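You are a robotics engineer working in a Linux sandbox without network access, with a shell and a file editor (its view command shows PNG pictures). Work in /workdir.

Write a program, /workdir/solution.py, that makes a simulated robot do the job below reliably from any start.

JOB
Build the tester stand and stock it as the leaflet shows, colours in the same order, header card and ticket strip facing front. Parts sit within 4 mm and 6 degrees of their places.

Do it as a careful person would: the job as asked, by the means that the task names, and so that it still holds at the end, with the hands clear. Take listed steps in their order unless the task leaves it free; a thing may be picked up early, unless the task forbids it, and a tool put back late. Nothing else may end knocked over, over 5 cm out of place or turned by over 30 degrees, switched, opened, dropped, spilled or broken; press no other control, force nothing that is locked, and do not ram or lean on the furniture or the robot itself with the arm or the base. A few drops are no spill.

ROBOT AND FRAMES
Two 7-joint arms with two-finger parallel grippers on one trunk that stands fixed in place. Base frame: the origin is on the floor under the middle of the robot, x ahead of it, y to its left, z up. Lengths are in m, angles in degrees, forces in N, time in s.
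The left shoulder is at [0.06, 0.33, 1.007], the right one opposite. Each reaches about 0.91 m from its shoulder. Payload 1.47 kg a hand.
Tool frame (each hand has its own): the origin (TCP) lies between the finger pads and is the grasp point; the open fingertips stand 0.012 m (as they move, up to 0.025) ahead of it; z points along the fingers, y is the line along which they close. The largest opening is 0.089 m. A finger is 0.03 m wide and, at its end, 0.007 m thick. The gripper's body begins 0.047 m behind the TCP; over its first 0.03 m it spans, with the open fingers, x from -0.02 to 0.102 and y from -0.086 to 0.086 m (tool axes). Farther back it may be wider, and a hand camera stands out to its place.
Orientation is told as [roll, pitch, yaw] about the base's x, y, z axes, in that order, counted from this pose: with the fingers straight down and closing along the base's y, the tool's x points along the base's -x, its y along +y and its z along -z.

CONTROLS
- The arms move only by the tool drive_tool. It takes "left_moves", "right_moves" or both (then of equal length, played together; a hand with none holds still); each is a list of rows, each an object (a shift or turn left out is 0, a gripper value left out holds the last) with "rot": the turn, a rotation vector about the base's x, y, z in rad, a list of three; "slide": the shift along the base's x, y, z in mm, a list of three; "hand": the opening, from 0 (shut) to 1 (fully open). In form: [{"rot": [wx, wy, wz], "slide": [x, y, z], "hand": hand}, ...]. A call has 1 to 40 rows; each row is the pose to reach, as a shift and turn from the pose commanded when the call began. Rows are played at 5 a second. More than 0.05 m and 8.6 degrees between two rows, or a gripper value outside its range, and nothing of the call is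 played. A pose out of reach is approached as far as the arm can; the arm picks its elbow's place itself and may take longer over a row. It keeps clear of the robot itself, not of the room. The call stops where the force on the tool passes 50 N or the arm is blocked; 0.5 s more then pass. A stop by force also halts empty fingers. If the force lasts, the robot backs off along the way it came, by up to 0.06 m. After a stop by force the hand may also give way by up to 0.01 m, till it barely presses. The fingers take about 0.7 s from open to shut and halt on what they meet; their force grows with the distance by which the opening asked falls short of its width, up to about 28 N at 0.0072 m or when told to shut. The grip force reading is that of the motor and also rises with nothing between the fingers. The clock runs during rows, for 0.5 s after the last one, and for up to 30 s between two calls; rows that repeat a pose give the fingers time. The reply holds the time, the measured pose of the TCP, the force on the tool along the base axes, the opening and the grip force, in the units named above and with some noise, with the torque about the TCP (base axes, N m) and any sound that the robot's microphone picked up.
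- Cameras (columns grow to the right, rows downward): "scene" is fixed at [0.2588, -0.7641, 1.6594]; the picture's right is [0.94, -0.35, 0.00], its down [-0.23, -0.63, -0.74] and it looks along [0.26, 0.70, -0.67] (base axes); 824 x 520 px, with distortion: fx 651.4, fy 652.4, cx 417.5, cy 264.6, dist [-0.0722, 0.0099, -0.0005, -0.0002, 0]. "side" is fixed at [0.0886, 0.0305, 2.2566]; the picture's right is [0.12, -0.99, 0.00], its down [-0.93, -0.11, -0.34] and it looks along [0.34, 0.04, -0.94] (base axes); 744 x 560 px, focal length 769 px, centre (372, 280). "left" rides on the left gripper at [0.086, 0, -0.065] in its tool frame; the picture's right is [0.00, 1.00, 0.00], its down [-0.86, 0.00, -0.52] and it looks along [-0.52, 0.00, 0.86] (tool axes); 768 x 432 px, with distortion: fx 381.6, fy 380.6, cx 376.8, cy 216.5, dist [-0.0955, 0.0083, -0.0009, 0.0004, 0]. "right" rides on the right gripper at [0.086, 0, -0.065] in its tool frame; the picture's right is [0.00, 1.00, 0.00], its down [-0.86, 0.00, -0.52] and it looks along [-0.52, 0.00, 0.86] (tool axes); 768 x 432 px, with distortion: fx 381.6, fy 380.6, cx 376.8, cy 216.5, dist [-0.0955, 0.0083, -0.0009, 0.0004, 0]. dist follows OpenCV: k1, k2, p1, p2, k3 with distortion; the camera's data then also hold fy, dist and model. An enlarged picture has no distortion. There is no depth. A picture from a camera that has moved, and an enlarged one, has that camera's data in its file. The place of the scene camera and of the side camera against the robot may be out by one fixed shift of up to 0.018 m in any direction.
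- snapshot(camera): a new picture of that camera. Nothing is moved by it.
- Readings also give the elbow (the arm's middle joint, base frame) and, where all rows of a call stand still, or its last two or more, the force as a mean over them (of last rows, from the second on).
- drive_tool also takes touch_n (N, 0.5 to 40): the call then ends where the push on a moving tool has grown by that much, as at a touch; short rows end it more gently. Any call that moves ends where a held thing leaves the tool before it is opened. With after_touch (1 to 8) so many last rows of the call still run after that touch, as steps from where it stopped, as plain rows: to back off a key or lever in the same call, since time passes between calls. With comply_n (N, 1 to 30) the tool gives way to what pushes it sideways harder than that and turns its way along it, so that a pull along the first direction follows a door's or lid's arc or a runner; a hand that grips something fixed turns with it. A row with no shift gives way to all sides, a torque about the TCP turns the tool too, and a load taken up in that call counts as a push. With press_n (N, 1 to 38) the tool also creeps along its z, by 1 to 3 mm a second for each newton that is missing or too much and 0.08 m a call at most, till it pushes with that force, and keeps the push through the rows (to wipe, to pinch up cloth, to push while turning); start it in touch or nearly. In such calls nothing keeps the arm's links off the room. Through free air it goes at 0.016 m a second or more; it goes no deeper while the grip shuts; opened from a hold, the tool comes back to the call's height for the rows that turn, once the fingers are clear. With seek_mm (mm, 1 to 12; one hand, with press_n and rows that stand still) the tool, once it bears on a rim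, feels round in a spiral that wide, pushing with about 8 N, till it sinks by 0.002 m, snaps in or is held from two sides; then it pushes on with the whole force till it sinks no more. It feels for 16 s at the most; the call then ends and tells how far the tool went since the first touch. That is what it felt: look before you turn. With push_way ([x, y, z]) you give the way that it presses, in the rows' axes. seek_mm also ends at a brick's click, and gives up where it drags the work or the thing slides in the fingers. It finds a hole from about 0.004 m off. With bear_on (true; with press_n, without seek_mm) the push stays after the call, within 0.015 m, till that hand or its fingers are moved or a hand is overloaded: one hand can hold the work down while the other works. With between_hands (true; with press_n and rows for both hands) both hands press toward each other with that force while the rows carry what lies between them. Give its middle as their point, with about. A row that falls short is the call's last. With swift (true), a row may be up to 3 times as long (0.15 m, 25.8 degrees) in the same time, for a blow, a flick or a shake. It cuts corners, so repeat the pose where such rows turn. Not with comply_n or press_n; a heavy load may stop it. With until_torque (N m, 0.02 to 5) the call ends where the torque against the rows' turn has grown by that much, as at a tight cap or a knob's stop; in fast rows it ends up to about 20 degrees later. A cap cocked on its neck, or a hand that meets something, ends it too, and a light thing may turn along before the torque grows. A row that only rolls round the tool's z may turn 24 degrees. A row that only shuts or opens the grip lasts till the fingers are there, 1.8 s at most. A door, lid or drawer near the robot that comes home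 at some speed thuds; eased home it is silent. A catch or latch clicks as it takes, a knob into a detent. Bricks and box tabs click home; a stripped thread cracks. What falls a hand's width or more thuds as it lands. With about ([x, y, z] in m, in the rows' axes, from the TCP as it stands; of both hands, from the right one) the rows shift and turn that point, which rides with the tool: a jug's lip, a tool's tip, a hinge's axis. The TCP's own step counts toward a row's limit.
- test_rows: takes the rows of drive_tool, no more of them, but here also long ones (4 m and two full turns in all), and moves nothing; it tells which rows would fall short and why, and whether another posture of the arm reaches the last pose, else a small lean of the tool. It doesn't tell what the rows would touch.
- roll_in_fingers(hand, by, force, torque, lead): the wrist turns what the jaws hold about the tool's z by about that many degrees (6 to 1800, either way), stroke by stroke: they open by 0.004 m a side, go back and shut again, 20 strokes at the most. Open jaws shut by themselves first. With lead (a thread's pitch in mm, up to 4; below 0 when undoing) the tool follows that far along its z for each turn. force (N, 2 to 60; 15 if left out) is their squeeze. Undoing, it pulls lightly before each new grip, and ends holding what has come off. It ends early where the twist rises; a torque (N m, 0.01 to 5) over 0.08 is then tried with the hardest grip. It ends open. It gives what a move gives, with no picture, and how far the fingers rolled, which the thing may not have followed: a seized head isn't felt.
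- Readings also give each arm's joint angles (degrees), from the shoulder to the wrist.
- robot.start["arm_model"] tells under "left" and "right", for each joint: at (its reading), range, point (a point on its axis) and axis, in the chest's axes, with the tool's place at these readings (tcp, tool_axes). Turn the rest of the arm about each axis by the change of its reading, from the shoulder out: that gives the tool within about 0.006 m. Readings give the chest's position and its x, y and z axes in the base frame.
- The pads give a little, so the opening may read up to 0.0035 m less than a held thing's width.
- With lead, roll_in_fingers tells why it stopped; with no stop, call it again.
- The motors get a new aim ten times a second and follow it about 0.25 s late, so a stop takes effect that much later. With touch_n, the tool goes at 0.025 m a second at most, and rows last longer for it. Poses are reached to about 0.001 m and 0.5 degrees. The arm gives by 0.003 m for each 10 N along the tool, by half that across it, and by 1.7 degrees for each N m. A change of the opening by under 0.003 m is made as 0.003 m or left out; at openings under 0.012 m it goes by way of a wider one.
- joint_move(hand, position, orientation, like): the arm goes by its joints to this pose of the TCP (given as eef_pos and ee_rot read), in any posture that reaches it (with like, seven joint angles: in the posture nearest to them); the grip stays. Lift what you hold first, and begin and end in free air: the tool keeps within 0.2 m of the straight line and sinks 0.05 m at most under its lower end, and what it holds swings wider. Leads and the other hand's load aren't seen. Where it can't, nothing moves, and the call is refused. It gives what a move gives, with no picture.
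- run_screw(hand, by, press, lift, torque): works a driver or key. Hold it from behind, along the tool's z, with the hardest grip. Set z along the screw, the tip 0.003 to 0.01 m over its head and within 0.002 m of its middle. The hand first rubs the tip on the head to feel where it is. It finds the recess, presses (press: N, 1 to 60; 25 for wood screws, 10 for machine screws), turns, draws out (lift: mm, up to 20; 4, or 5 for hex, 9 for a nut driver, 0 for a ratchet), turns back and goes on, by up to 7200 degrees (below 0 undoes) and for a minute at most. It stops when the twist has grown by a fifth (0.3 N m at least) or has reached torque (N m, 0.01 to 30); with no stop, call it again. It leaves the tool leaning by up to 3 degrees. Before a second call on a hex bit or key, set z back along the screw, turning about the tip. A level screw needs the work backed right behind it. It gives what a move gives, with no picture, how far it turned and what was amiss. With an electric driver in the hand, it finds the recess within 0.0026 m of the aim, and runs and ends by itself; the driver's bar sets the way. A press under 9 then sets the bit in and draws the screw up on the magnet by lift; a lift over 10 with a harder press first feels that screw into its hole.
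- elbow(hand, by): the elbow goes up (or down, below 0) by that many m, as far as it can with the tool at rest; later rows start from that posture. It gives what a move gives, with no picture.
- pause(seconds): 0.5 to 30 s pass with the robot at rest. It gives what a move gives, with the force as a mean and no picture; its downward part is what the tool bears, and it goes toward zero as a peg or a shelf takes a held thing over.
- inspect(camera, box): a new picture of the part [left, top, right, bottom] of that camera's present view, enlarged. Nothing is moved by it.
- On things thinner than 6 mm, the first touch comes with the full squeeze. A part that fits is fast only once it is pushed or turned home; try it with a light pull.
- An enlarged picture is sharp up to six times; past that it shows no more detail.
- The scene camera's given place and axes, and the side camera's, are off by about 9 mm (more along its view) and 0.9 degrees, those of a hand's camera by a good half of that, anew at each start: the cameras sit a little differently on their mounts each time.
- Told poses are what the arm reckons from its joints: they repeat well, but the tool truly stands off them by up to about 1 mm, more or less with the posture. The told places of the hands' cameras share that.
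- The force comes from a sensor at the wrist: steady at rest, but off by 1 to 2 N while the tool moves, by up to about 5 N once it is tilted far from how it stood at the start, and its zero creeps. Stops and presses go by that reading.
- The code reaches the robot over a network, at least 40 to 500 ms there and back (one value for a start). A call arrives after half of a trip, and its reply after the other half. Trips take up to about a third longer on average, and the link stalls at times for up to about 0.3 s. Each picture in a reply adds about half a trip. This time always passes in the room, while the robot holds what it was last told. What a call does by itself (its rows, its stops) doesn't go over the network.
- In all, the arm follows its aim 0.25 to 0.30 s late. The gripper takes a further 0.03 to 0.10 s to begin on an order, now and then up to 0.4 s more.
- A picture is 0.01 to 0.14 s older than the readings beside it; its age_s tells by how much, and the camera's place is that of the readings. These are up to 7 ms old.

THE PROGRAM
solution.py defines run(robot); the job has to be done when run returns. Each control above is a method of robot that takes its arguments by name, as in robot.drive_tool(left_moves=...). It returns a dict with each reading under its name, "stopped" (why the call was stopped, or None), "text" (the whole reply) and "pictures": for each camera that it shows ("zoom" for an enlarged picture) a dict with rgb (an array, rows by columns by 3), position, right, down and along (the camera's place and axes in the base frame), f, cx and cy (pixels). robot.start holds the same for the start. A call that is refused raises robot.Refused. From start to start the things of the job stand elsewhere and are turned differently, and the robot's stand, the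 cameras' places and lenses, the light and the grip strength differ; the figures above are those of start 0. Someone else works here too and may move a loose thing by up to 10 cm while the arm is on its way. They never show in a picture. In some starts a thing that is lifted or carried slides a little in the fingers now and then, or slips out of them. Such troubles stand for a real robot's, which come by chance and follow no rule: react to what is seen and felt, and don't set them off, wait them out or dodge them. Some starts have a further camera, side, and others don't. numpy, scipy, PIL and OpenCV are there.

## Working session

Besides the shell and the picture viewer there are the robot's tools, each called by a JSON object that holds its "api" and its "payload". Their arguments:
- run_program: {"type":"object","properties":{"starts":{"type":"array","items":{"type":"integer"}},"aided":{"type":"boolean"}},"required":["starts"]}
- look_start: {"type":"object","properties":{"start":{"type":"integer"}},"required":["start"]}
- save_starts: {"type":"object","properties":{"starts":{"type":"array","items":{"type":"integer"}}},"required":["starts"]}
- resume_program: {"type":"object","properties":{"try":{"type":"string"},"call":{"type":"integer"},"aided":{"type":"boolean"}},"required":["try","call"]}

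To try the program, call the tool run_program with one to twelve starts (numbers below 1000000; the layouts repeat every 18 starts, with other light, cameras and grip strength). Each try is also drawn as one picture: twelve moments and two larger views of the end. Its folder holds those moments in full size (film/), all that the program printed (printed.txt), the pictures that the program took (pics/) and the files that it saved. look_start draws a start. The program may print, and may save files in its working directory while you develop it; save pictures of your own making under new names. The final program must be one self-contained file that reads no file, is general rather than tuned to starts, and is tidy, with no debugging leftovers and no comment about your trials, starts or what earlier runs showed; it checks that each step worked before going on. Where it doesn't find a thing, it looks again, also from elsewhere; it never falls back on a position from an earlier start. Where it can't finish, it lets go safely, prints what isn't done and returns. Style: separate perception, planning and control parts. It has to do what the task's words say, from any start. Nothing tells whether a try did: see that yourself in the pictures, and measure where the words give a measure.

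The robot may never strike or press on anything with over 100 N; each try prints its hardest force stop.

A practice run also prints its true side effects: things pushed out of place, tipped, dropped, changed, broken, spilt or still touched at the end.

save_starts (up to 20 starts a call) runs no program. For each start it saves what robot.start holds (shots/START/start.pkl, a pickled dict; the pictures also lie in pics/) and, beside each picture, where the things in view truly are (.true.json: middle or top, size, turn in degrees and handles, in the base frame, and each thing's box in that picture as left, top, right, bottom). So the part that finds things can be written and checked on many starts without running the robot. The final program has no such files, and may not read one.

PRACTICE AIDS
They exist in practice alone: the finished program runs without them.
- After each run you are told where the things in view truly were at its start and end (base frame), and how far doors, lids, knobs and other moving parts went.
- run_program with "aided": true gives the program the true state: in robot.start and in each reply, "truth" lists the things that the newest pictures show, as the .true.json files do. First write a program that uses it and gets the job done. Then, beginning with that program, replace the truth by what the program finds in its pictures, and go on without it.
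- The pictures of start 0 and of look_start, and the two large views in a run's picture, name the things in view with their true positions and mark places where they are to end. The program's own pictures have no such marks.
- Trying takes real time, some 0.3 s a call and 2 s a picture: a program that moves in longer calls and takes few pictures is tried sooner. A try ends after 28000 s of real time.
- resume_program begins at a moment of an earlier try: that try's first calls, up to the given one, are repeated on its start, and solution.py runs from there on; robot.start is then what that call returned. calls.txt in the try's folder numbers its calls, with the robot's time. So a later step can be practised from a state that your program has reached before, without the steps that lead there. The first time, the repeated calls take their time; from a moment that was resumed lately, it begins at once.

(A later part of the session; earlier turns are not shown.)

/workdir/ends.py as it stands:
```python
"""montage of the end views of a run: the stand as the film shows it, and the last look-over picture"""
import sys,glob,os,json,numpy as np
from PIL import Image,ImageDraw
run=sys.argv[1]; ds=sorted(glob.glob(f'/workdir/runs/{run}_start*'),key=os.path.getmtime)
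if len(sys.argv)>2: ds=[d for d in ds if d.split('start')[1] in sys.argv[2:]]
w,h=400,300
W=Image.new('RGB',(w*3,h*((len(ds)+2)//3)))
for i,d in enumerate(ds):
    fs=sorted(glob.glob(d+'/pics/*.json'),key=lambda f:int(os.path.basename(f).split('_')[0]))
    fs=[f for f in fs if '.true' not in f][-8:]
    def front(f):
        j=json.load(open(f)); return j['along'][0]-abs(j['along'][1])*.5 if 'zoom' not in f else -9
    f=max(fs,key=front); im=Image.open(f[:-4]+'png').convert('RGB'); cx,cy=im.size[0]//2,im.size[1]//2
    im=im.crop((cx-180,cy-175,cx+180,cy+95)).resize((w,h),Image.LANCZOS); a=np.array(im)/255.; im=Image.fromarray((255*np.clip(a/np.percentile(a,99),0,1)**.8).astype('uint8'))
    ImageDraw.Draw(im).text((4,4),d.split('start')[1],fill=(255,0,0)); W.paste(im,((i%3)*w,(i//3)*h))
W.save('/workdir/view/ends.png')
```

View /workdir/view/ends.png

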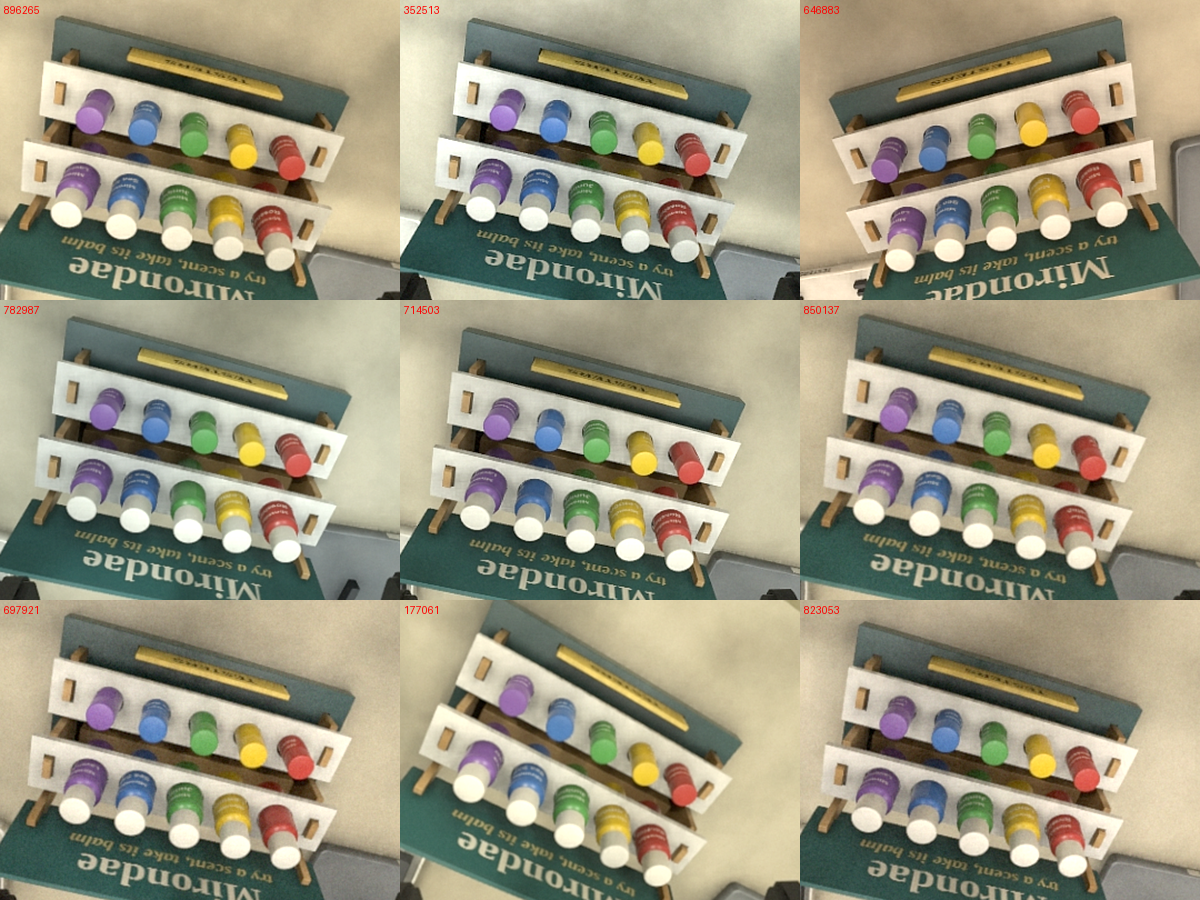

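{"api": "run_program", "payload": {"starts": [99092,296572,165516,957356,721180,910794,280976,630178,598842]}}

```text
start 99092: the program ran to its end; ended at 931 s after 500 calls; force stops 0; side effects: none; picture: runs/045_start99092/film.png
truly, at the start (base frame, m): stand plinth middle [0.623, -0.019, 0.749], turned 9.0 degrees; stand side middle [0.773, 0.312, 0.8], turned -89.0 degrees; stand side middle [0.775, 0.18, 0.8], turned -89.0 degrees; riser block middle [0.582, 0.242, 0.76], turned -89.0 degrees; small-hole shelf middle [0.648, 0.244, 0.763], turned -89.0 degrees; large-hole shelf middle [0.72, 0.245, 0.763], turned -89.0 degrees; header card middle [0.811, 0.247, 0.784], turned -89.0 degrees; ticket strip middle [0.626, -0.325, 0.76], turned -90.0 degrees; red tester bottle middle [0.746, -0.373, 0.789], turned -90.0 degrees; red lip balm middle [0.684, -0.277, 0.78], turned -90.0 degrees; yellow tester bottle middle [0.746, -0.229, 0.789], turned -90.0 degrees; yellow lip balm middle [0.65, -0.484, 0.774], turned -78.0 degrees; green tester bottle middle [0.703, -0.477, 0.783], turned -111.0 degrees; green lip balm middle [0.609, -0.424, 0.778], turned -3.0 degrees; blue tester bottle middle [0.746, -0.277, 0.789], turned -90.0 degrees; blue lip balm middle [0.651, -0.392, 0.778], turned -5.0 degrees
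truly, at the end (base frame, m): stand plinth middle [0.43, -0.042, 0.749], turned -89.0 degrees; stand side middle [0.435, 0.06, 0.802], turned 1.0 degrees; stand side middle [0.438, -0.143, 0.802], turned 1.0 degrees; riser block middle [0.453, -0.041, 0.768], turned -89.0 degrees; small-hole shelf middle [0.405, -0.042, 0.787], turned -89.0 degrees; large-hole shelf middle [0.453, -0.041, 0.821], turned -89.0 degrees; header card middle [0.485, -0.041, 0.866], turned -89.0 degrees; ticket strip middle [0.37, -0.043, 0.764], turned -89.0 degrees; red tester bottle middle [0.452, 0.031, 0.828], turned -37.0 degrees; red lip balm middle [0.404, 0.03, 0.792], turned -54.0 degrees; yellow tester bottle middle [0.452, -0.005, 0.828], turned -57.0 degrees; yellow lip balm middle [0.404, -0.007, 0.792], turned -28.0 degrees; green tester bottle middle [0.453, -0.041, 0.828], turned -58.0 degrees; green lip balm middle [0.404, -0.043, 0.792], turned 41.0 degrees; blue tester bottle middle [0.454, -0.077, 0.828], turned -64.0 degrees; blue lip balm middle [0.404, -0.078, 0.792], turned 40.0 degrees
The stand is built and stocked.

start 296572: the program ran to its end; ended at 888 s after 495 calls; force stops 0; side effects: none; picture: runs/045_start296572/film.png
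truly, at the start (base frame, m): stand plinth middle [0.616, 0.059, 0.749], turned -2.0 degrees; stand side middle [0.732, 0.418, 0.8], turned -90.0 degrees; stand side middle [0.732, 0.286, 0.8], turned -90.0 degrees; riser block middle [0.415, 0.393, 0.756], turned 114.0 degrees; small-hole shelf middle [0.606, 0.352, 0.763], turned -90.0 degrees; large-hole shelf middle [0.678, 0.352, 0.763], turned -90.0 degrees; header card middle [0.769, 0.352, 0.784], turned -90.0 degrees; ticket strip middle [0.576, -0.225, 0.76], turned -90.0 degrees; red tester bottle middle [0.696, -0.273, 0.789], turned -90.0 degrees; red lip balm middle [0.582, -0.13, 0.778], turned -69.0 degrees; yellow tester bottle middle [0.696, -0.129, 0.789], turned -90.0 degrees; yellow lip balm middle [0.561, -0.341, 0.778], turned -46.0 degrees; green tester bottle middle [0.696, -0.321, 0.789], turned -90.0 degrees; green lip balm middle [0.634, -0.129, 0.78], turned -90.0 degrees; blue tester bottle middle [0.696, -0.177, 0.789], turned -90.0 degrees; blue lip balm middle [0.712, -0.385, 0.774], turned 52.0 degrees
truly, at the end (base frame, m): stand plinth middle [0.401, 0.049, 0.749], turned -89.0 degrees; stand side middle [0.409, -0.053, 0.802], turned 1.0 degrees; stand side middle [0.405, 0.151, 0.802], turned 1.0 degrees; riser block middle [0.423, 0.05, 0.768], turned 91.0 degrees; small-hole shelf middle [0.376, 0.049, 0.787], turned -89.0 degrees; large-hole shelf middle [0.423, 0.05, 0.821], turned -89.0 degrees; header card middle [0.457, 0.049, 0.866], turned -89.0 degrees; ticket strip middle [0.341, 0.048, 0.764], turned -89.0 degrees; red tester bottle middle [0.42, 0.121, 0.828], turned -37.0 degrees; red lip balm middle [0.374, 0.121, 0.792], turned -32.0 degrees; yellow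 tester bottle middle [0.422, 0.085, 0.828], turned -55.0 degrees; yellow lip balm middle [0.374, 0.085, 0.792], turned 12.0 degrees; green tester bottle middle [0.423, 0.05, 0.828], turned -44.0 degrees; green lip balm middle [0.375, 0.049, 0.792], turned -64.0 degrees; blue tester bottle middle [0.423, 0.013, 0.828], turned -64.0 degrees; blue lip balm middle [0.376, 0.013, 0.792], turned 104.0 degrees
The stand is built and stocked.

start 165516: the program ran to its end; ended at 1004 s after 484 calls; force stops 0; side effects: none; picture: runs/045_start165516/film.png
truly, at the start (base frame, m): stand plinth middle [0.571, 0.157, 0.749], turned -147.0 degrees; stand side middle [0.732, 0.518, 0.8], turned -90.0 degrees; stand side middle [0.732, 0.386, 0.8], turned -90.0 degrees; riser block middle [0.54, 0.452, 0.76], turned -90.0 degrees; small-hole shelf middle [0.606, 0.452, 0.763], turned -90.0 degrees; large-hole shelf middle [0.678, 0.452, 0.763], turned -90.0 degrees; header card middle [0.769, 0.452, 0.784], turned -90.0 degrees; ticket strip middle [0.576, -0.125, 0.76], turned -90.0 degrees; red tester bottle middle [0.696, -0.173, 0.789], turned -90.0 degrees; red lip balm middle [0.561, -0.237, 0.778], turned 7.0 degrees; yellow tester bottle middle [0.696, -0.029, 0.789], turned -90.0 degrees; yellow lip balm middle [0.634, -0.221, 0.78], turned -90.0 degrees; green tester bottle middle [0.696, -0.125, 0.789], turned -141.0 degrees; green lip balm middle [0.634, -0.029, 0.78], turned -90.0 degrees; blue tester bottle middle [0.696, -0.077, 0.789], turned -90.0 degrees; blue lip balm middle [0.66, -0.284, 0.774], turned 162.0 degrees
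truly, at the end (base frame, m): stand plinth middle [0.399, 0.093, 0.749], turned -91.0 degrees; stand side middle [0.407, 0.195, 0.802], turned -1.0 degrees; stand side middle [0.404, -0.009, 0.802], turned -1.0 degrees; riser block middle [0.422, 0.092, 0.768], turned -91.0 degrees; small-hole shelf middle [0.375, 0.093, 0.787], turned -91.0 degrees; large-hole shelf middle [0.421, 0.093, 0.821], turned -91.0 degrees; header card middle [0.455, 0.092, 0.866], turned -91.0 degrees; ticket strip middle [0.34, 0.093, 0.764], turned -91.0 degrees; red tester bottle middle [0.422, 0.166, 0.828], turned -51.0 degrees; red lip balm middle [0.375, 0.165, 0.792], turned 56.0 degrees; yellow tester bottle middle [0.421, 0.129, 0.828], turned -60.0 degrees; yellow lip balm middle [0.374, 0.129, 0.792], turned -51.0 degrees; green tester bottle middle [0.421, 0.093, 0.828], turned -114.0 degrees; green lip balm middle [0.374, 0.093, 0.792], turned -70.0 degrees; blue tester bottle middle [0.421, 0.058, 0.828], turned -61.0 degrees; blue lip balm middle [0.373, 0.057, 0.792], turned -154.0 degrees
The stand is built and stocked.

start 957356: the program ran to its end; ended at 976 s after 495 calls; force stops 0; side effects: none; picture: runs/045_start957356/film.png
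truly, at the start (base frame, m): stand plinth middle [0.557, 0.072, 0.749], turned 147.0 degrees; stand side middle [0.732, 0.418, 0.8], turned -90.0 degrees; stand side middle [0.732, 0.286, 0.8], turned -90.0 degrees; riser block middle [0.54, 0.352, 0.76], turned -90.0 degrees; small-hole shelf middle [0.606, 0.352, 0.763], turned -90.0 degrees; large-hole shelf middle [0.678, 0.352, 0.763], turned -90.0 degrees; header card middle [0.769, 0.352, 0.784], turned -90.0 degrees; ticket strip middle [0.575, -0.21, 0.76], turned -92.0 degrees; red tester bottle middle [0.692, -0.263, 0.789], turned -92.0 degrees; red lip balm middle [0.625, -0.383, 0.774], turned 52.0 degrees; yellow tester bottle middle [0.699, -0.119, 0.789], turned -92.0 degrees; yellow lip balm middle [0.563, -0.377, 0.774], turned -1.0 degrees; green tester bottle middle [0.69, -0.311, 0.789], turned -92.0 degrees; green lip balm middle [0.586, -0.125, 0.778], turned 157.0 degrees; blue tester bottle middle [0.697, -0.167, 0.789], turned -92.0 degrees; blue lip balm middle [0.63, -0.261, 0.78], turned -77.0 degrees
truly, at the end (base frame, m): stand plinth middle [0.401, 0.053, 0.749], turned -90.0 degrees; stand side middle [0.408, 0.155, 0.802], turned 0.0 degrees; stand side middle [0.407, -0.049, 0.802], turned 0.0 degrees; riser block middle [0.423, 0.053, 0.768], turned -90.0 degrees; small-hole shelf middle [0.376, 0.053, 0.787], turned -90.0 degrees; large-hole shelf middle [0.423, 0.053, 0.821], turned -90.0 degrees; header card middle [0.456, 0.052, 0.866], turned -90.0 degrees; ticket strip middle [0.341, 0.053, 0.764], turned -90.0 degrees; red tester bottle middle [0.423, 0.125, 0.828], turned -49.0 degrees; red lip balm middle [0.376, 0.125, 0.792], turned 109.0 degrees; yellow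 tester bottle middle [0.423, 0.089, 0.828], turned -63.0 degrees; yellow lip balm middle [0.376, 0.089, 0.792], turned 56.0 degrees; green tester bottle middle [0.424, 0.053, 0.828], turned -55.0 degrees; green lip balm middle [0.375, 0.053, 0.792], turned -178.0 degrees; blue tester bottle middle [0.423, 0.017, 0.828], turned -69.0 degrees; blue lip balm middle [0.376, 0.017, 0.792], turned -36.0 degrees
The stand is built and stocked.

start 721180: the program ran to its end; ended at 981 s after 514 calls; force stops 0; side effects: none; picture: runs/045_start721180/film.png
truly, at the start (base frame, m): stand plinth middle [0.609, -0.047, 0.749], turned -34.0 degrees; stand side middle [0.79, 0.311, 0.8], turned -91.0 degrees; stand side middle [0.787, 0.179, 0.8], turned -91.0 degrees; riser block middle [0.596, 0.249, 0.76], turned -91.0 degrees; small-hole shelf middle [0.662, 0.248, 0.763], turned -91.0 degrees; large-hole shelf middle [0.734, 0.246, 0.763], turned -91.0 degrees; header card middle [0.826, 0.244, 0.784], turned -91.0 degrees; ticket strip middle [0.626, -0.325, 0.76], turned -90.0 degrees; red tester bottle middle [0.746, -0.373, 0.789], turned -90.0 degrees; red lip balm middle [0.684, -0.277, 0.78], turned -90.0 degrees; yellow tester bottle middle [0.746, -0.229, 0.789], turned -90.0 degrees; yellow lip balm middle [0.691, -0.47, 0.774], turned 124.0 degrees; green tester bottle middle [0.746, -0.421, 0.789], turned -90.0 degrees; green lip balm middle [0.684, -0.229, 0.78], turned -90.0 degrees; blue tester bottle middle [0.746, -0.277, 0.789], turned -90.0 degrees; blue lip balm middle [0.64, -0.222, 0.778], turned 66.0 degrees
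truly, at the end (base frame, m): stand plinth middle [0.43, -0.041, 0.749], turned -90.0 degrees; stand side middle [0.437, 0.062, 0.802], turned 0.0 degrees; stand side middle [0.437, -0.143, 0.802], turned 0.0 degrees; riser block middle [0.453, -0.041, 0.768], turned -90.0 degrees; small-hole shelf middle [0.405, -0.04, 0.787], turned -90.0 degrees; large-hole shelf middle [0.453, -0.04, 0.821], turned -90.0 degrees; header card middle [0.486, -0.04, 0.866], turned -90.0 degrees; ticket strip middle [0.371, -0.041, 0.764], turned -90.0 degrees; red tester bottle middle [0.452, 0.032, 0.828], turned -37.0 degrees; red lip balm middle [0.405, 0.032, 0.792], turned -45.0 degrees; yellow tester bottle middle [0.453, -0.004, 0.828], turned -53.0 degrees; yellow lip balm middle [0.405, -0.004, 0.792], turned 173.0 degrees; green tester bottle middle [0.453, -0.04, 0.828], turned -61.0 degrees; green lip balm middle [0.405, -0.04, 0.792], turned -57.0 degrees; blue tester bottle middle [0.452, -0.076, 0.828], turned -66.0 degrees; blue lip balm middle [0.405, -0.076, 0.792], turned 100.0 degrees
Trouble: the high shelf slipped out of the fingers.
The stand is built and stocked.

start 910794: the program ran to its end; ended at 956 s after 545 calls; force stops 0; side effects: none; picture: runs/045_start910794/film.png
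truly, at the start (base frame, m): stand plinth middle [0.612, 0.062, 0.749], turned -38.0 degrees; stand side middle [0.732, 0.418, 0.8], turned -90.0 degrees; stand side middle [0.732, 0.286, 0.8], turned -90.0 degrees; riser block middle [0.54, 0.352, 0.76], turned -90.0 degrees; small-hole shelf middle [0.606, 0.352, 0.763], turned -90.0 degrees; large-hole shelf middle [0.678, 0.352, 0.763], turned -90.0 degrees; header card middle [0.769, 0.352, 0.784], turned -90.0 degrees; ticket strip middle [0.576, -0.225, 0.76], turned -90.0 degrees; red tester bottle middle [0.696, -0.273, 0.789], turned -90.0 degrees; red lip balm middle [0.634, -0.177, 0.78], turned -90.0 degrees; yellow tester bottle middle [0.696, -0.129, 0.789], turned -90.0 degrees; yellow lip balm middle [0.705, -0.373, 0.774], turned -92.0 degrees; green tester bottle middle [0.696, -0.321, 0.789], turned -90.0 degrees; green lip balm middle [0.558, -0.336, 0.778], turned -164.0 degrees; blue tester bottle middle [0.696, -0.177, 0.789], turned -90.0 degrees; blue lip balm middle [0.634, -0.225, 0.78], turned -90.0 degrees
truly, at the end (base frame, m): stand plinth middle [0.402, 0.05, 0.749], turned -90.0 degrees; stand side middle [0.409, -0.052, 0.802], turned 0.0 degrees; stand side middle [0.408, 0.152, 0.802], turned 0.0 degrees; riser block middle [0.424, 0.05, 0.768], turned -90.0 degrees; small-hole shelf middle [0.377, 0.049, 0.787], turned -90.0 degrees; large-hole shelf middle [0.424, 0.051, 0.821], turned -90.0 degrees; header card middle [0.457, 0.05, 0.866], turned -90.0 degrees; ticket strip middle [0.342, 0.049, 0.764], turned -90.0 degrees; red tester bottle middle [0.423, 0.123, 0.828], turned -38.0 degrees; red lip balm middle [0.377, 0.121, 0.792], turned -49.0 degrees; yellow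 tester bottle middle [0.423, 0.086, 0.828], turned -55.0 degrees; yellow lip balm middle [0.376, 0.085, 0.792], turned -39.0 degrees; green tester bottle middle [0.424, 0.051, 0.828], turned -57.0 degrees; green lip balm middle [0.376, 0.049, 0.792], turned -119.0 degrees; blue tester bottle middle [0.424, 0.015, 0.828], turned -63.0 degrees; blue lip balm middle [0.378, 0.013, 0.792], turned -37.0 degrees
Trouble: the purple balm slipped out of the fingers.
The stand is built and stocked.

start 280976: the program ran to its end; ended at 849 s after 491 calls; force stops 0; side effects: none; picture: runs/045_start280976/film.png
truly, at the start (base frame, m): stand plinth middle [0.574, 0.066, 0.749], turned 165.0 degrees; stand side middle [0.732, 0.418, 0.8], turned -90.0 degrees; stand side middle [0.732, 0.286, 0.8], turned -90.0 degrees; riser block middle [0.54, 0.352, 0.76], turned -90.0 degrees; small-hole shelf middle [0.606, 0.352, 0.763], turned -90.0 degrees; large-hole shelf middle [0.678, 0.352, 0.763], turned -90.0 degrees; header card middle [0.769, 0.352, 0.784], turned -90.0 degrees; ticket strip middle [0.576, -0.225, 0.76], turned -90.0 degrees; red tester bottle middle [0.696, -0.273, 0.789], turned -90.0 degrees; red lip balm middle [0.634, -0.177, 0.78], turned -90.0 degrees; yellow tester bottle middle [0.696, -0.129, 0.789], turned -90.0 degrees; yellow lip balm middle [0.563, -0.389, 0.774], turned -43.0 degrees; green tester bottle middle [0.696, -0.321, 0.789], turned -90.0 degrees; green lip balm middle [0.59, -0.121, 0.778], turned -24.0 degrees; blue tester bottle middle [0.635, -0.392, 0.783], turned 52.0 degrees; blue lip balm middle [0.599, -0.31, 0.778], turned -83.0 degrees
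truly, at the end (base frame, m): stand plinth middle [0.401, 0.053, 0.749], turned -91.0 degrees; stand side middle [0.406, -0.049, 0.802], turned -1.0 degrees; stand side middle [0.408, 0.155, 0.802], turned -1.0 degrees; riser block middle [0.423, 0.053, 0.768], turned -91.0 degrees; small-hole shelf middle [0.376, 0.053, 0.787], turned -91.0 degrees; large-hole shelf middle [0.423, 0.053, 0.821], turned -90.0 degrees; header card middle [0.457, 0.052, 0.866], turned -91.0 degrees; ticket strip middle [0.341, 0.053, 0.764], turned -91.0 degrees; red tester bottle middle [0.424, 0.125, 0.828], turned -46.0 degrees; red lip balm middle [0.376, 0.126, 0.792], turned -54.0 degrees; yellow tester bottle middle [0.423, 0.089, 0.828], turned -53.0 degrees; yellow lip balm middle [0.376, 0.09, 0.792], turned 23.0 degrees; green tester bottle middle [0.423, 0.053, 0.828], turned -58.0 degrees; green lip balm middle [0.375, 0.054, 0.792], turned 10.0 degrees; blue tester bottle middle [0.423, 0.017, 0.828], turned 100.0 degrees; blue lip balm middle [0.375, 0.017, 0.792], turned -35.0 degrees
The stand is built and stocked.

start 630178: the program ran to its end; ended at 952 s after 495 calls; force stops 0; side effects: none; picture: runs/045_start630178/film.png
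truly, at the start (base frame, m): stand plinth middle [0.635, 0.071, 0.749], turned 8.0 degrees; stand side middle [0.736, 0.45, 0.8], turned -91.0 degrees; stand side middle [0.733, 0.318, 0.8], turned -91.0 degrees; riser block middle [0.413, 0.465, 0.756], turned 83.0 degrees; small-hole shelf middle [0.609, 0.386, 0.763], turned -91.0 degrees; large-hole shelf middle [0.681, 0.385, 0.763], turned -91.0 degrees; header card middle [0.772, 0.383, 0.784], turned -91.0 degrees; ticket strip middle [0.576, -0.175, 0.76], turned -90.0 degrees; red tester bottle middle [0.722, -0.333, 0.783], turned -71.0 degrees; red lip balm middle [0.584, -0.333, 0.774], turned 140.0 degrees; yellow tester bottle middle [0.696, -0.079, 0.789], turned -90.0 degrees; yellow lip balm middle [0.599, -0.089, 0.778], turned 163.0 degrees; green tester bottle middle [0.696, -0.271, 0.789], turned -90.0 degrees; green lip balm middle [0.634, -0.079, 0.78], turned -90.0 degrees; blue tester bottle middle [0.647, -0.339, 0.783], turned -66.0 degrees; blue lip balm middle [0.561, -0.065, 0.778], turned 16.0 degrees
truly, at the end (base frame, m): stand plinth middle [0.401, 0.087, 0.749], turned -89.0 degrees; stand side middle [0.409, -0.015, 0.802], turned 1.0 degrees; stand side middle [0.406, 0.189, 0.802], turned 1.0 degrees; riser block middle [0.424, 0.087, 0.768], turned 91.0 degrees; small-hole shelf middle [0.376, 0.086, 0.787], turned -89.0 degrees; large-hole shelf middle [0.423, 0.087, 0.821], turned -89.0 degrees; header card middle [0.456, 0.088, 0.866], turned -89.0 degrees; ticket strip middle [0.342, 0.086, 0.764], turned -89.0 degrees; red tester bottle middle [0.421, 0.16, 0.828], turned -16.0 degrees; red lip balm middle [0.375, 0.158, 0.792], turned -161.0 degrees; yellow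 tester bottle middle [0.422, 0.123, 0.828], turned -63.0 degrees; yellow lip balm middle [0.375, 0.122, 0.792], turned -159.0 degrees; green tester bottle middle [0.423, 0.088, 0.828], turned -49.0 degrees; green lip balm middle [0.376, 0.086, 0.792], turned 59.0 degrees; blue tester bottle middle [0.423, 0.051, 0.828], turned -12.0 degrees; blue lip balm middle [0.376, 0.05, 0.792], turned 42.0 degrees
The stand is built and stocked.

start 598842: the program ran to its end; ended at 837 s after 499 calls; force stops 0; side effects: none; picture: runs/045_start598842/film.png
truly, at the start (base frame, m): stand plinth middle [0.645, 0.16, 0.749], turned 31.0 degrees; stand side middle [0.744, 0.507, 0.8], turned -91.0 degrees; stand side middle [0.742, 0.375, 0.8], turned -91.0 degrees; riser block middle [0.551, 0.443, 0.76], turned -91.0 degrees; small-hole shelf middle [0.617, 0.442, 0.763], turned -91.0 degrees; large-hole shelf middle [0.689, 0.442, 0.763], turned -91.0 degrees; header card middle [0.781, 0.441, 0.784], turned -91.0 degrees; ticket strip middle [0.576, -0.125, 0.76], turned -90.0 degrees; red tester bottle middle [0.579, -0.289, 0.783], turned -32.0 degrees; red lip balm middle [0.634, -0.077, 0.78], turned -90.0 degrees; yellow tester bottle middle [0.696, -0.029, 0.789], turned -90.0 degrees; yellow lip balm middle [0.604, -0.242, 0.778], turned 13.0 degrees; green tester bottle middle [0.696, -0.221, 0.789], turned -90.0 degrees; green lip balm middle [0.634, -0.029, 0.78], turned -90.0 degrees; blue tester bottle middle [0.696, -0.077, 0.789], turned -90.0 degrees; blue lip balm middle [0.682, -0.283, 0.774], turned 51.0 degrees
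truly, at the end (base frame, m): stand plinth middle [0.401, 0.089, 0.749], turned -90.0 degrees; stand side middle [0.407, 0.192, 0.802], turned 0.0 degrees; stand side middle [0.409, -0.012, 0.802], turned 1.0 degrees; riser block middle [0.423, 0.09, 0.768], turned -89.0 degrees; small-hole shelf middle [0.376, 0.09, 0.787], turned -89.0 degrees; large-hole shelf middle [0.424, 0.09, 0.821], turned -89.0 degrees; header card middle [0.457, 0.089, 0.866], turned -89.0 degrees; ticket strip middle [0.342, 0.089, 0.764], turned -90.0 degrees; red tester bottle middle [0.422, 0.162, 0.828], turned 11.0 degrees; red lip balm middle [0.375, 0.162, 0.792], turned -61.0 degrees; yellow tester bottle middle [0.423, 0.126, 0.828], turned -71.0 degrees; yellow lip balm middle [0.375, 0.126, 0.792], turned 62.0 degrees; green tester bottle middle [0.423, 0.09, 0.828], turned -55.0 degrees; green lip balm middle [0.375, 0.09, 0.792], turned -33.0 degrees; blue tester bottle middle [0.424, 0.054, 0.828], turned -68.0 degrees; blue lip balm middle [0.376, 0.054, 0.792], turned 102.0 degrees
The stand is built and stocked.
```

```bash
cd /workdir; python3 ends.py 045; wc -l o67a.txt; tail -n +75 o67a.txt | awk 'NF>4' | cut -c1-200; cmp solution.py final_v3.py && echo same; grep -n -i "start [0-9]\|trial\|earlier run\|debug\|TODO\|pickle\|open(\|sleep" solution.py; grep -n "print(" solution.py; sed -n 1,15p solution.py; cat runs/04[345]_*/printed.txt | sort | uniq -c
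```

```text
82 o67a.txt
23 42 header card [ 2.  1. -4.] -0 6 20
23 40 yellow balm LOST 6 20
21 9 red balm [2. 1. 6.] 0 6 21
21 11 red balm [-1.  1.  5.] 0 7 22
same
2131:    def read_print(self, part):
2351:            self.lookout.read_print(part)
2511:                print(f"Trouble: {trouble}.")
2561:                print(f"Not tidied up: {trouble}.")
2574:        print(f"Stopping: {trouble}.")
2577:    print("Not done: " + ", ".join(job.undone()) + "." if job.undone() else "The stand is built and stocked.")
"""Builds the tester stand and stocks it as its leaflet shows.

Perception fits models of the parts to the pictures of the hands' cameras, planning chooses grasps and
free paths among them, and control moves the arms. The job runs through the leaflet's steps: it measures
each part in the hand against the stand, lowers it by touch and checks its seat before going on.
"""

import itertools
from dataclasses import dataclass, replace
from functools import cached_property, lru_cache

import cv2
import numpy as np
from scipy.ndimage import gaussian_filter1d
from scipy.spatial.transform import Rotation
     27 The stand is built and stocked.
      3 Trouble: the high shelf slipped out of the fingers.
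      1 Trouble: the plinth is not where it was.
      1 Trouble: the purple balm slipped out of the fingers.
      1 Trouble: the red bottle slipped out of the fingers.
      1 Trouble: the riser is not where it was.
```

View /workdir/view/ends.png

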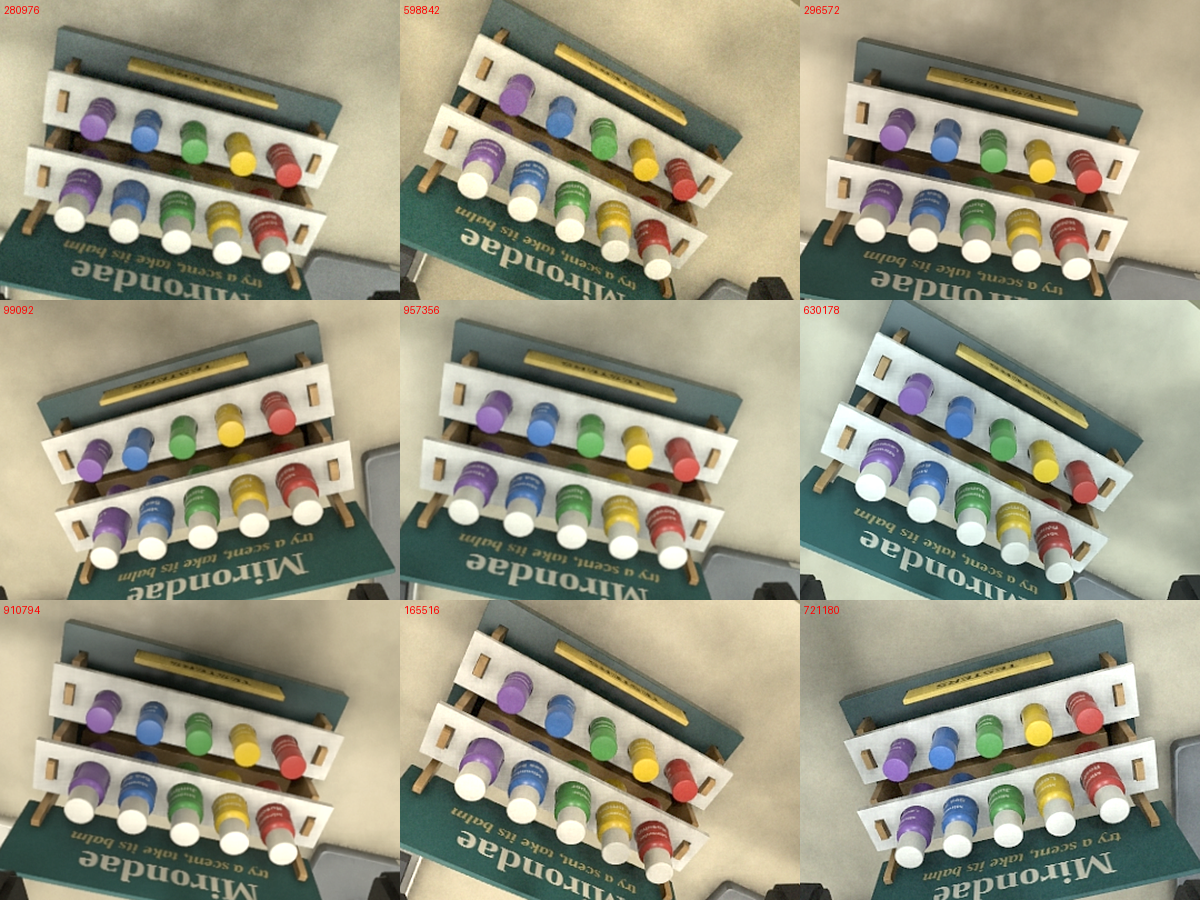

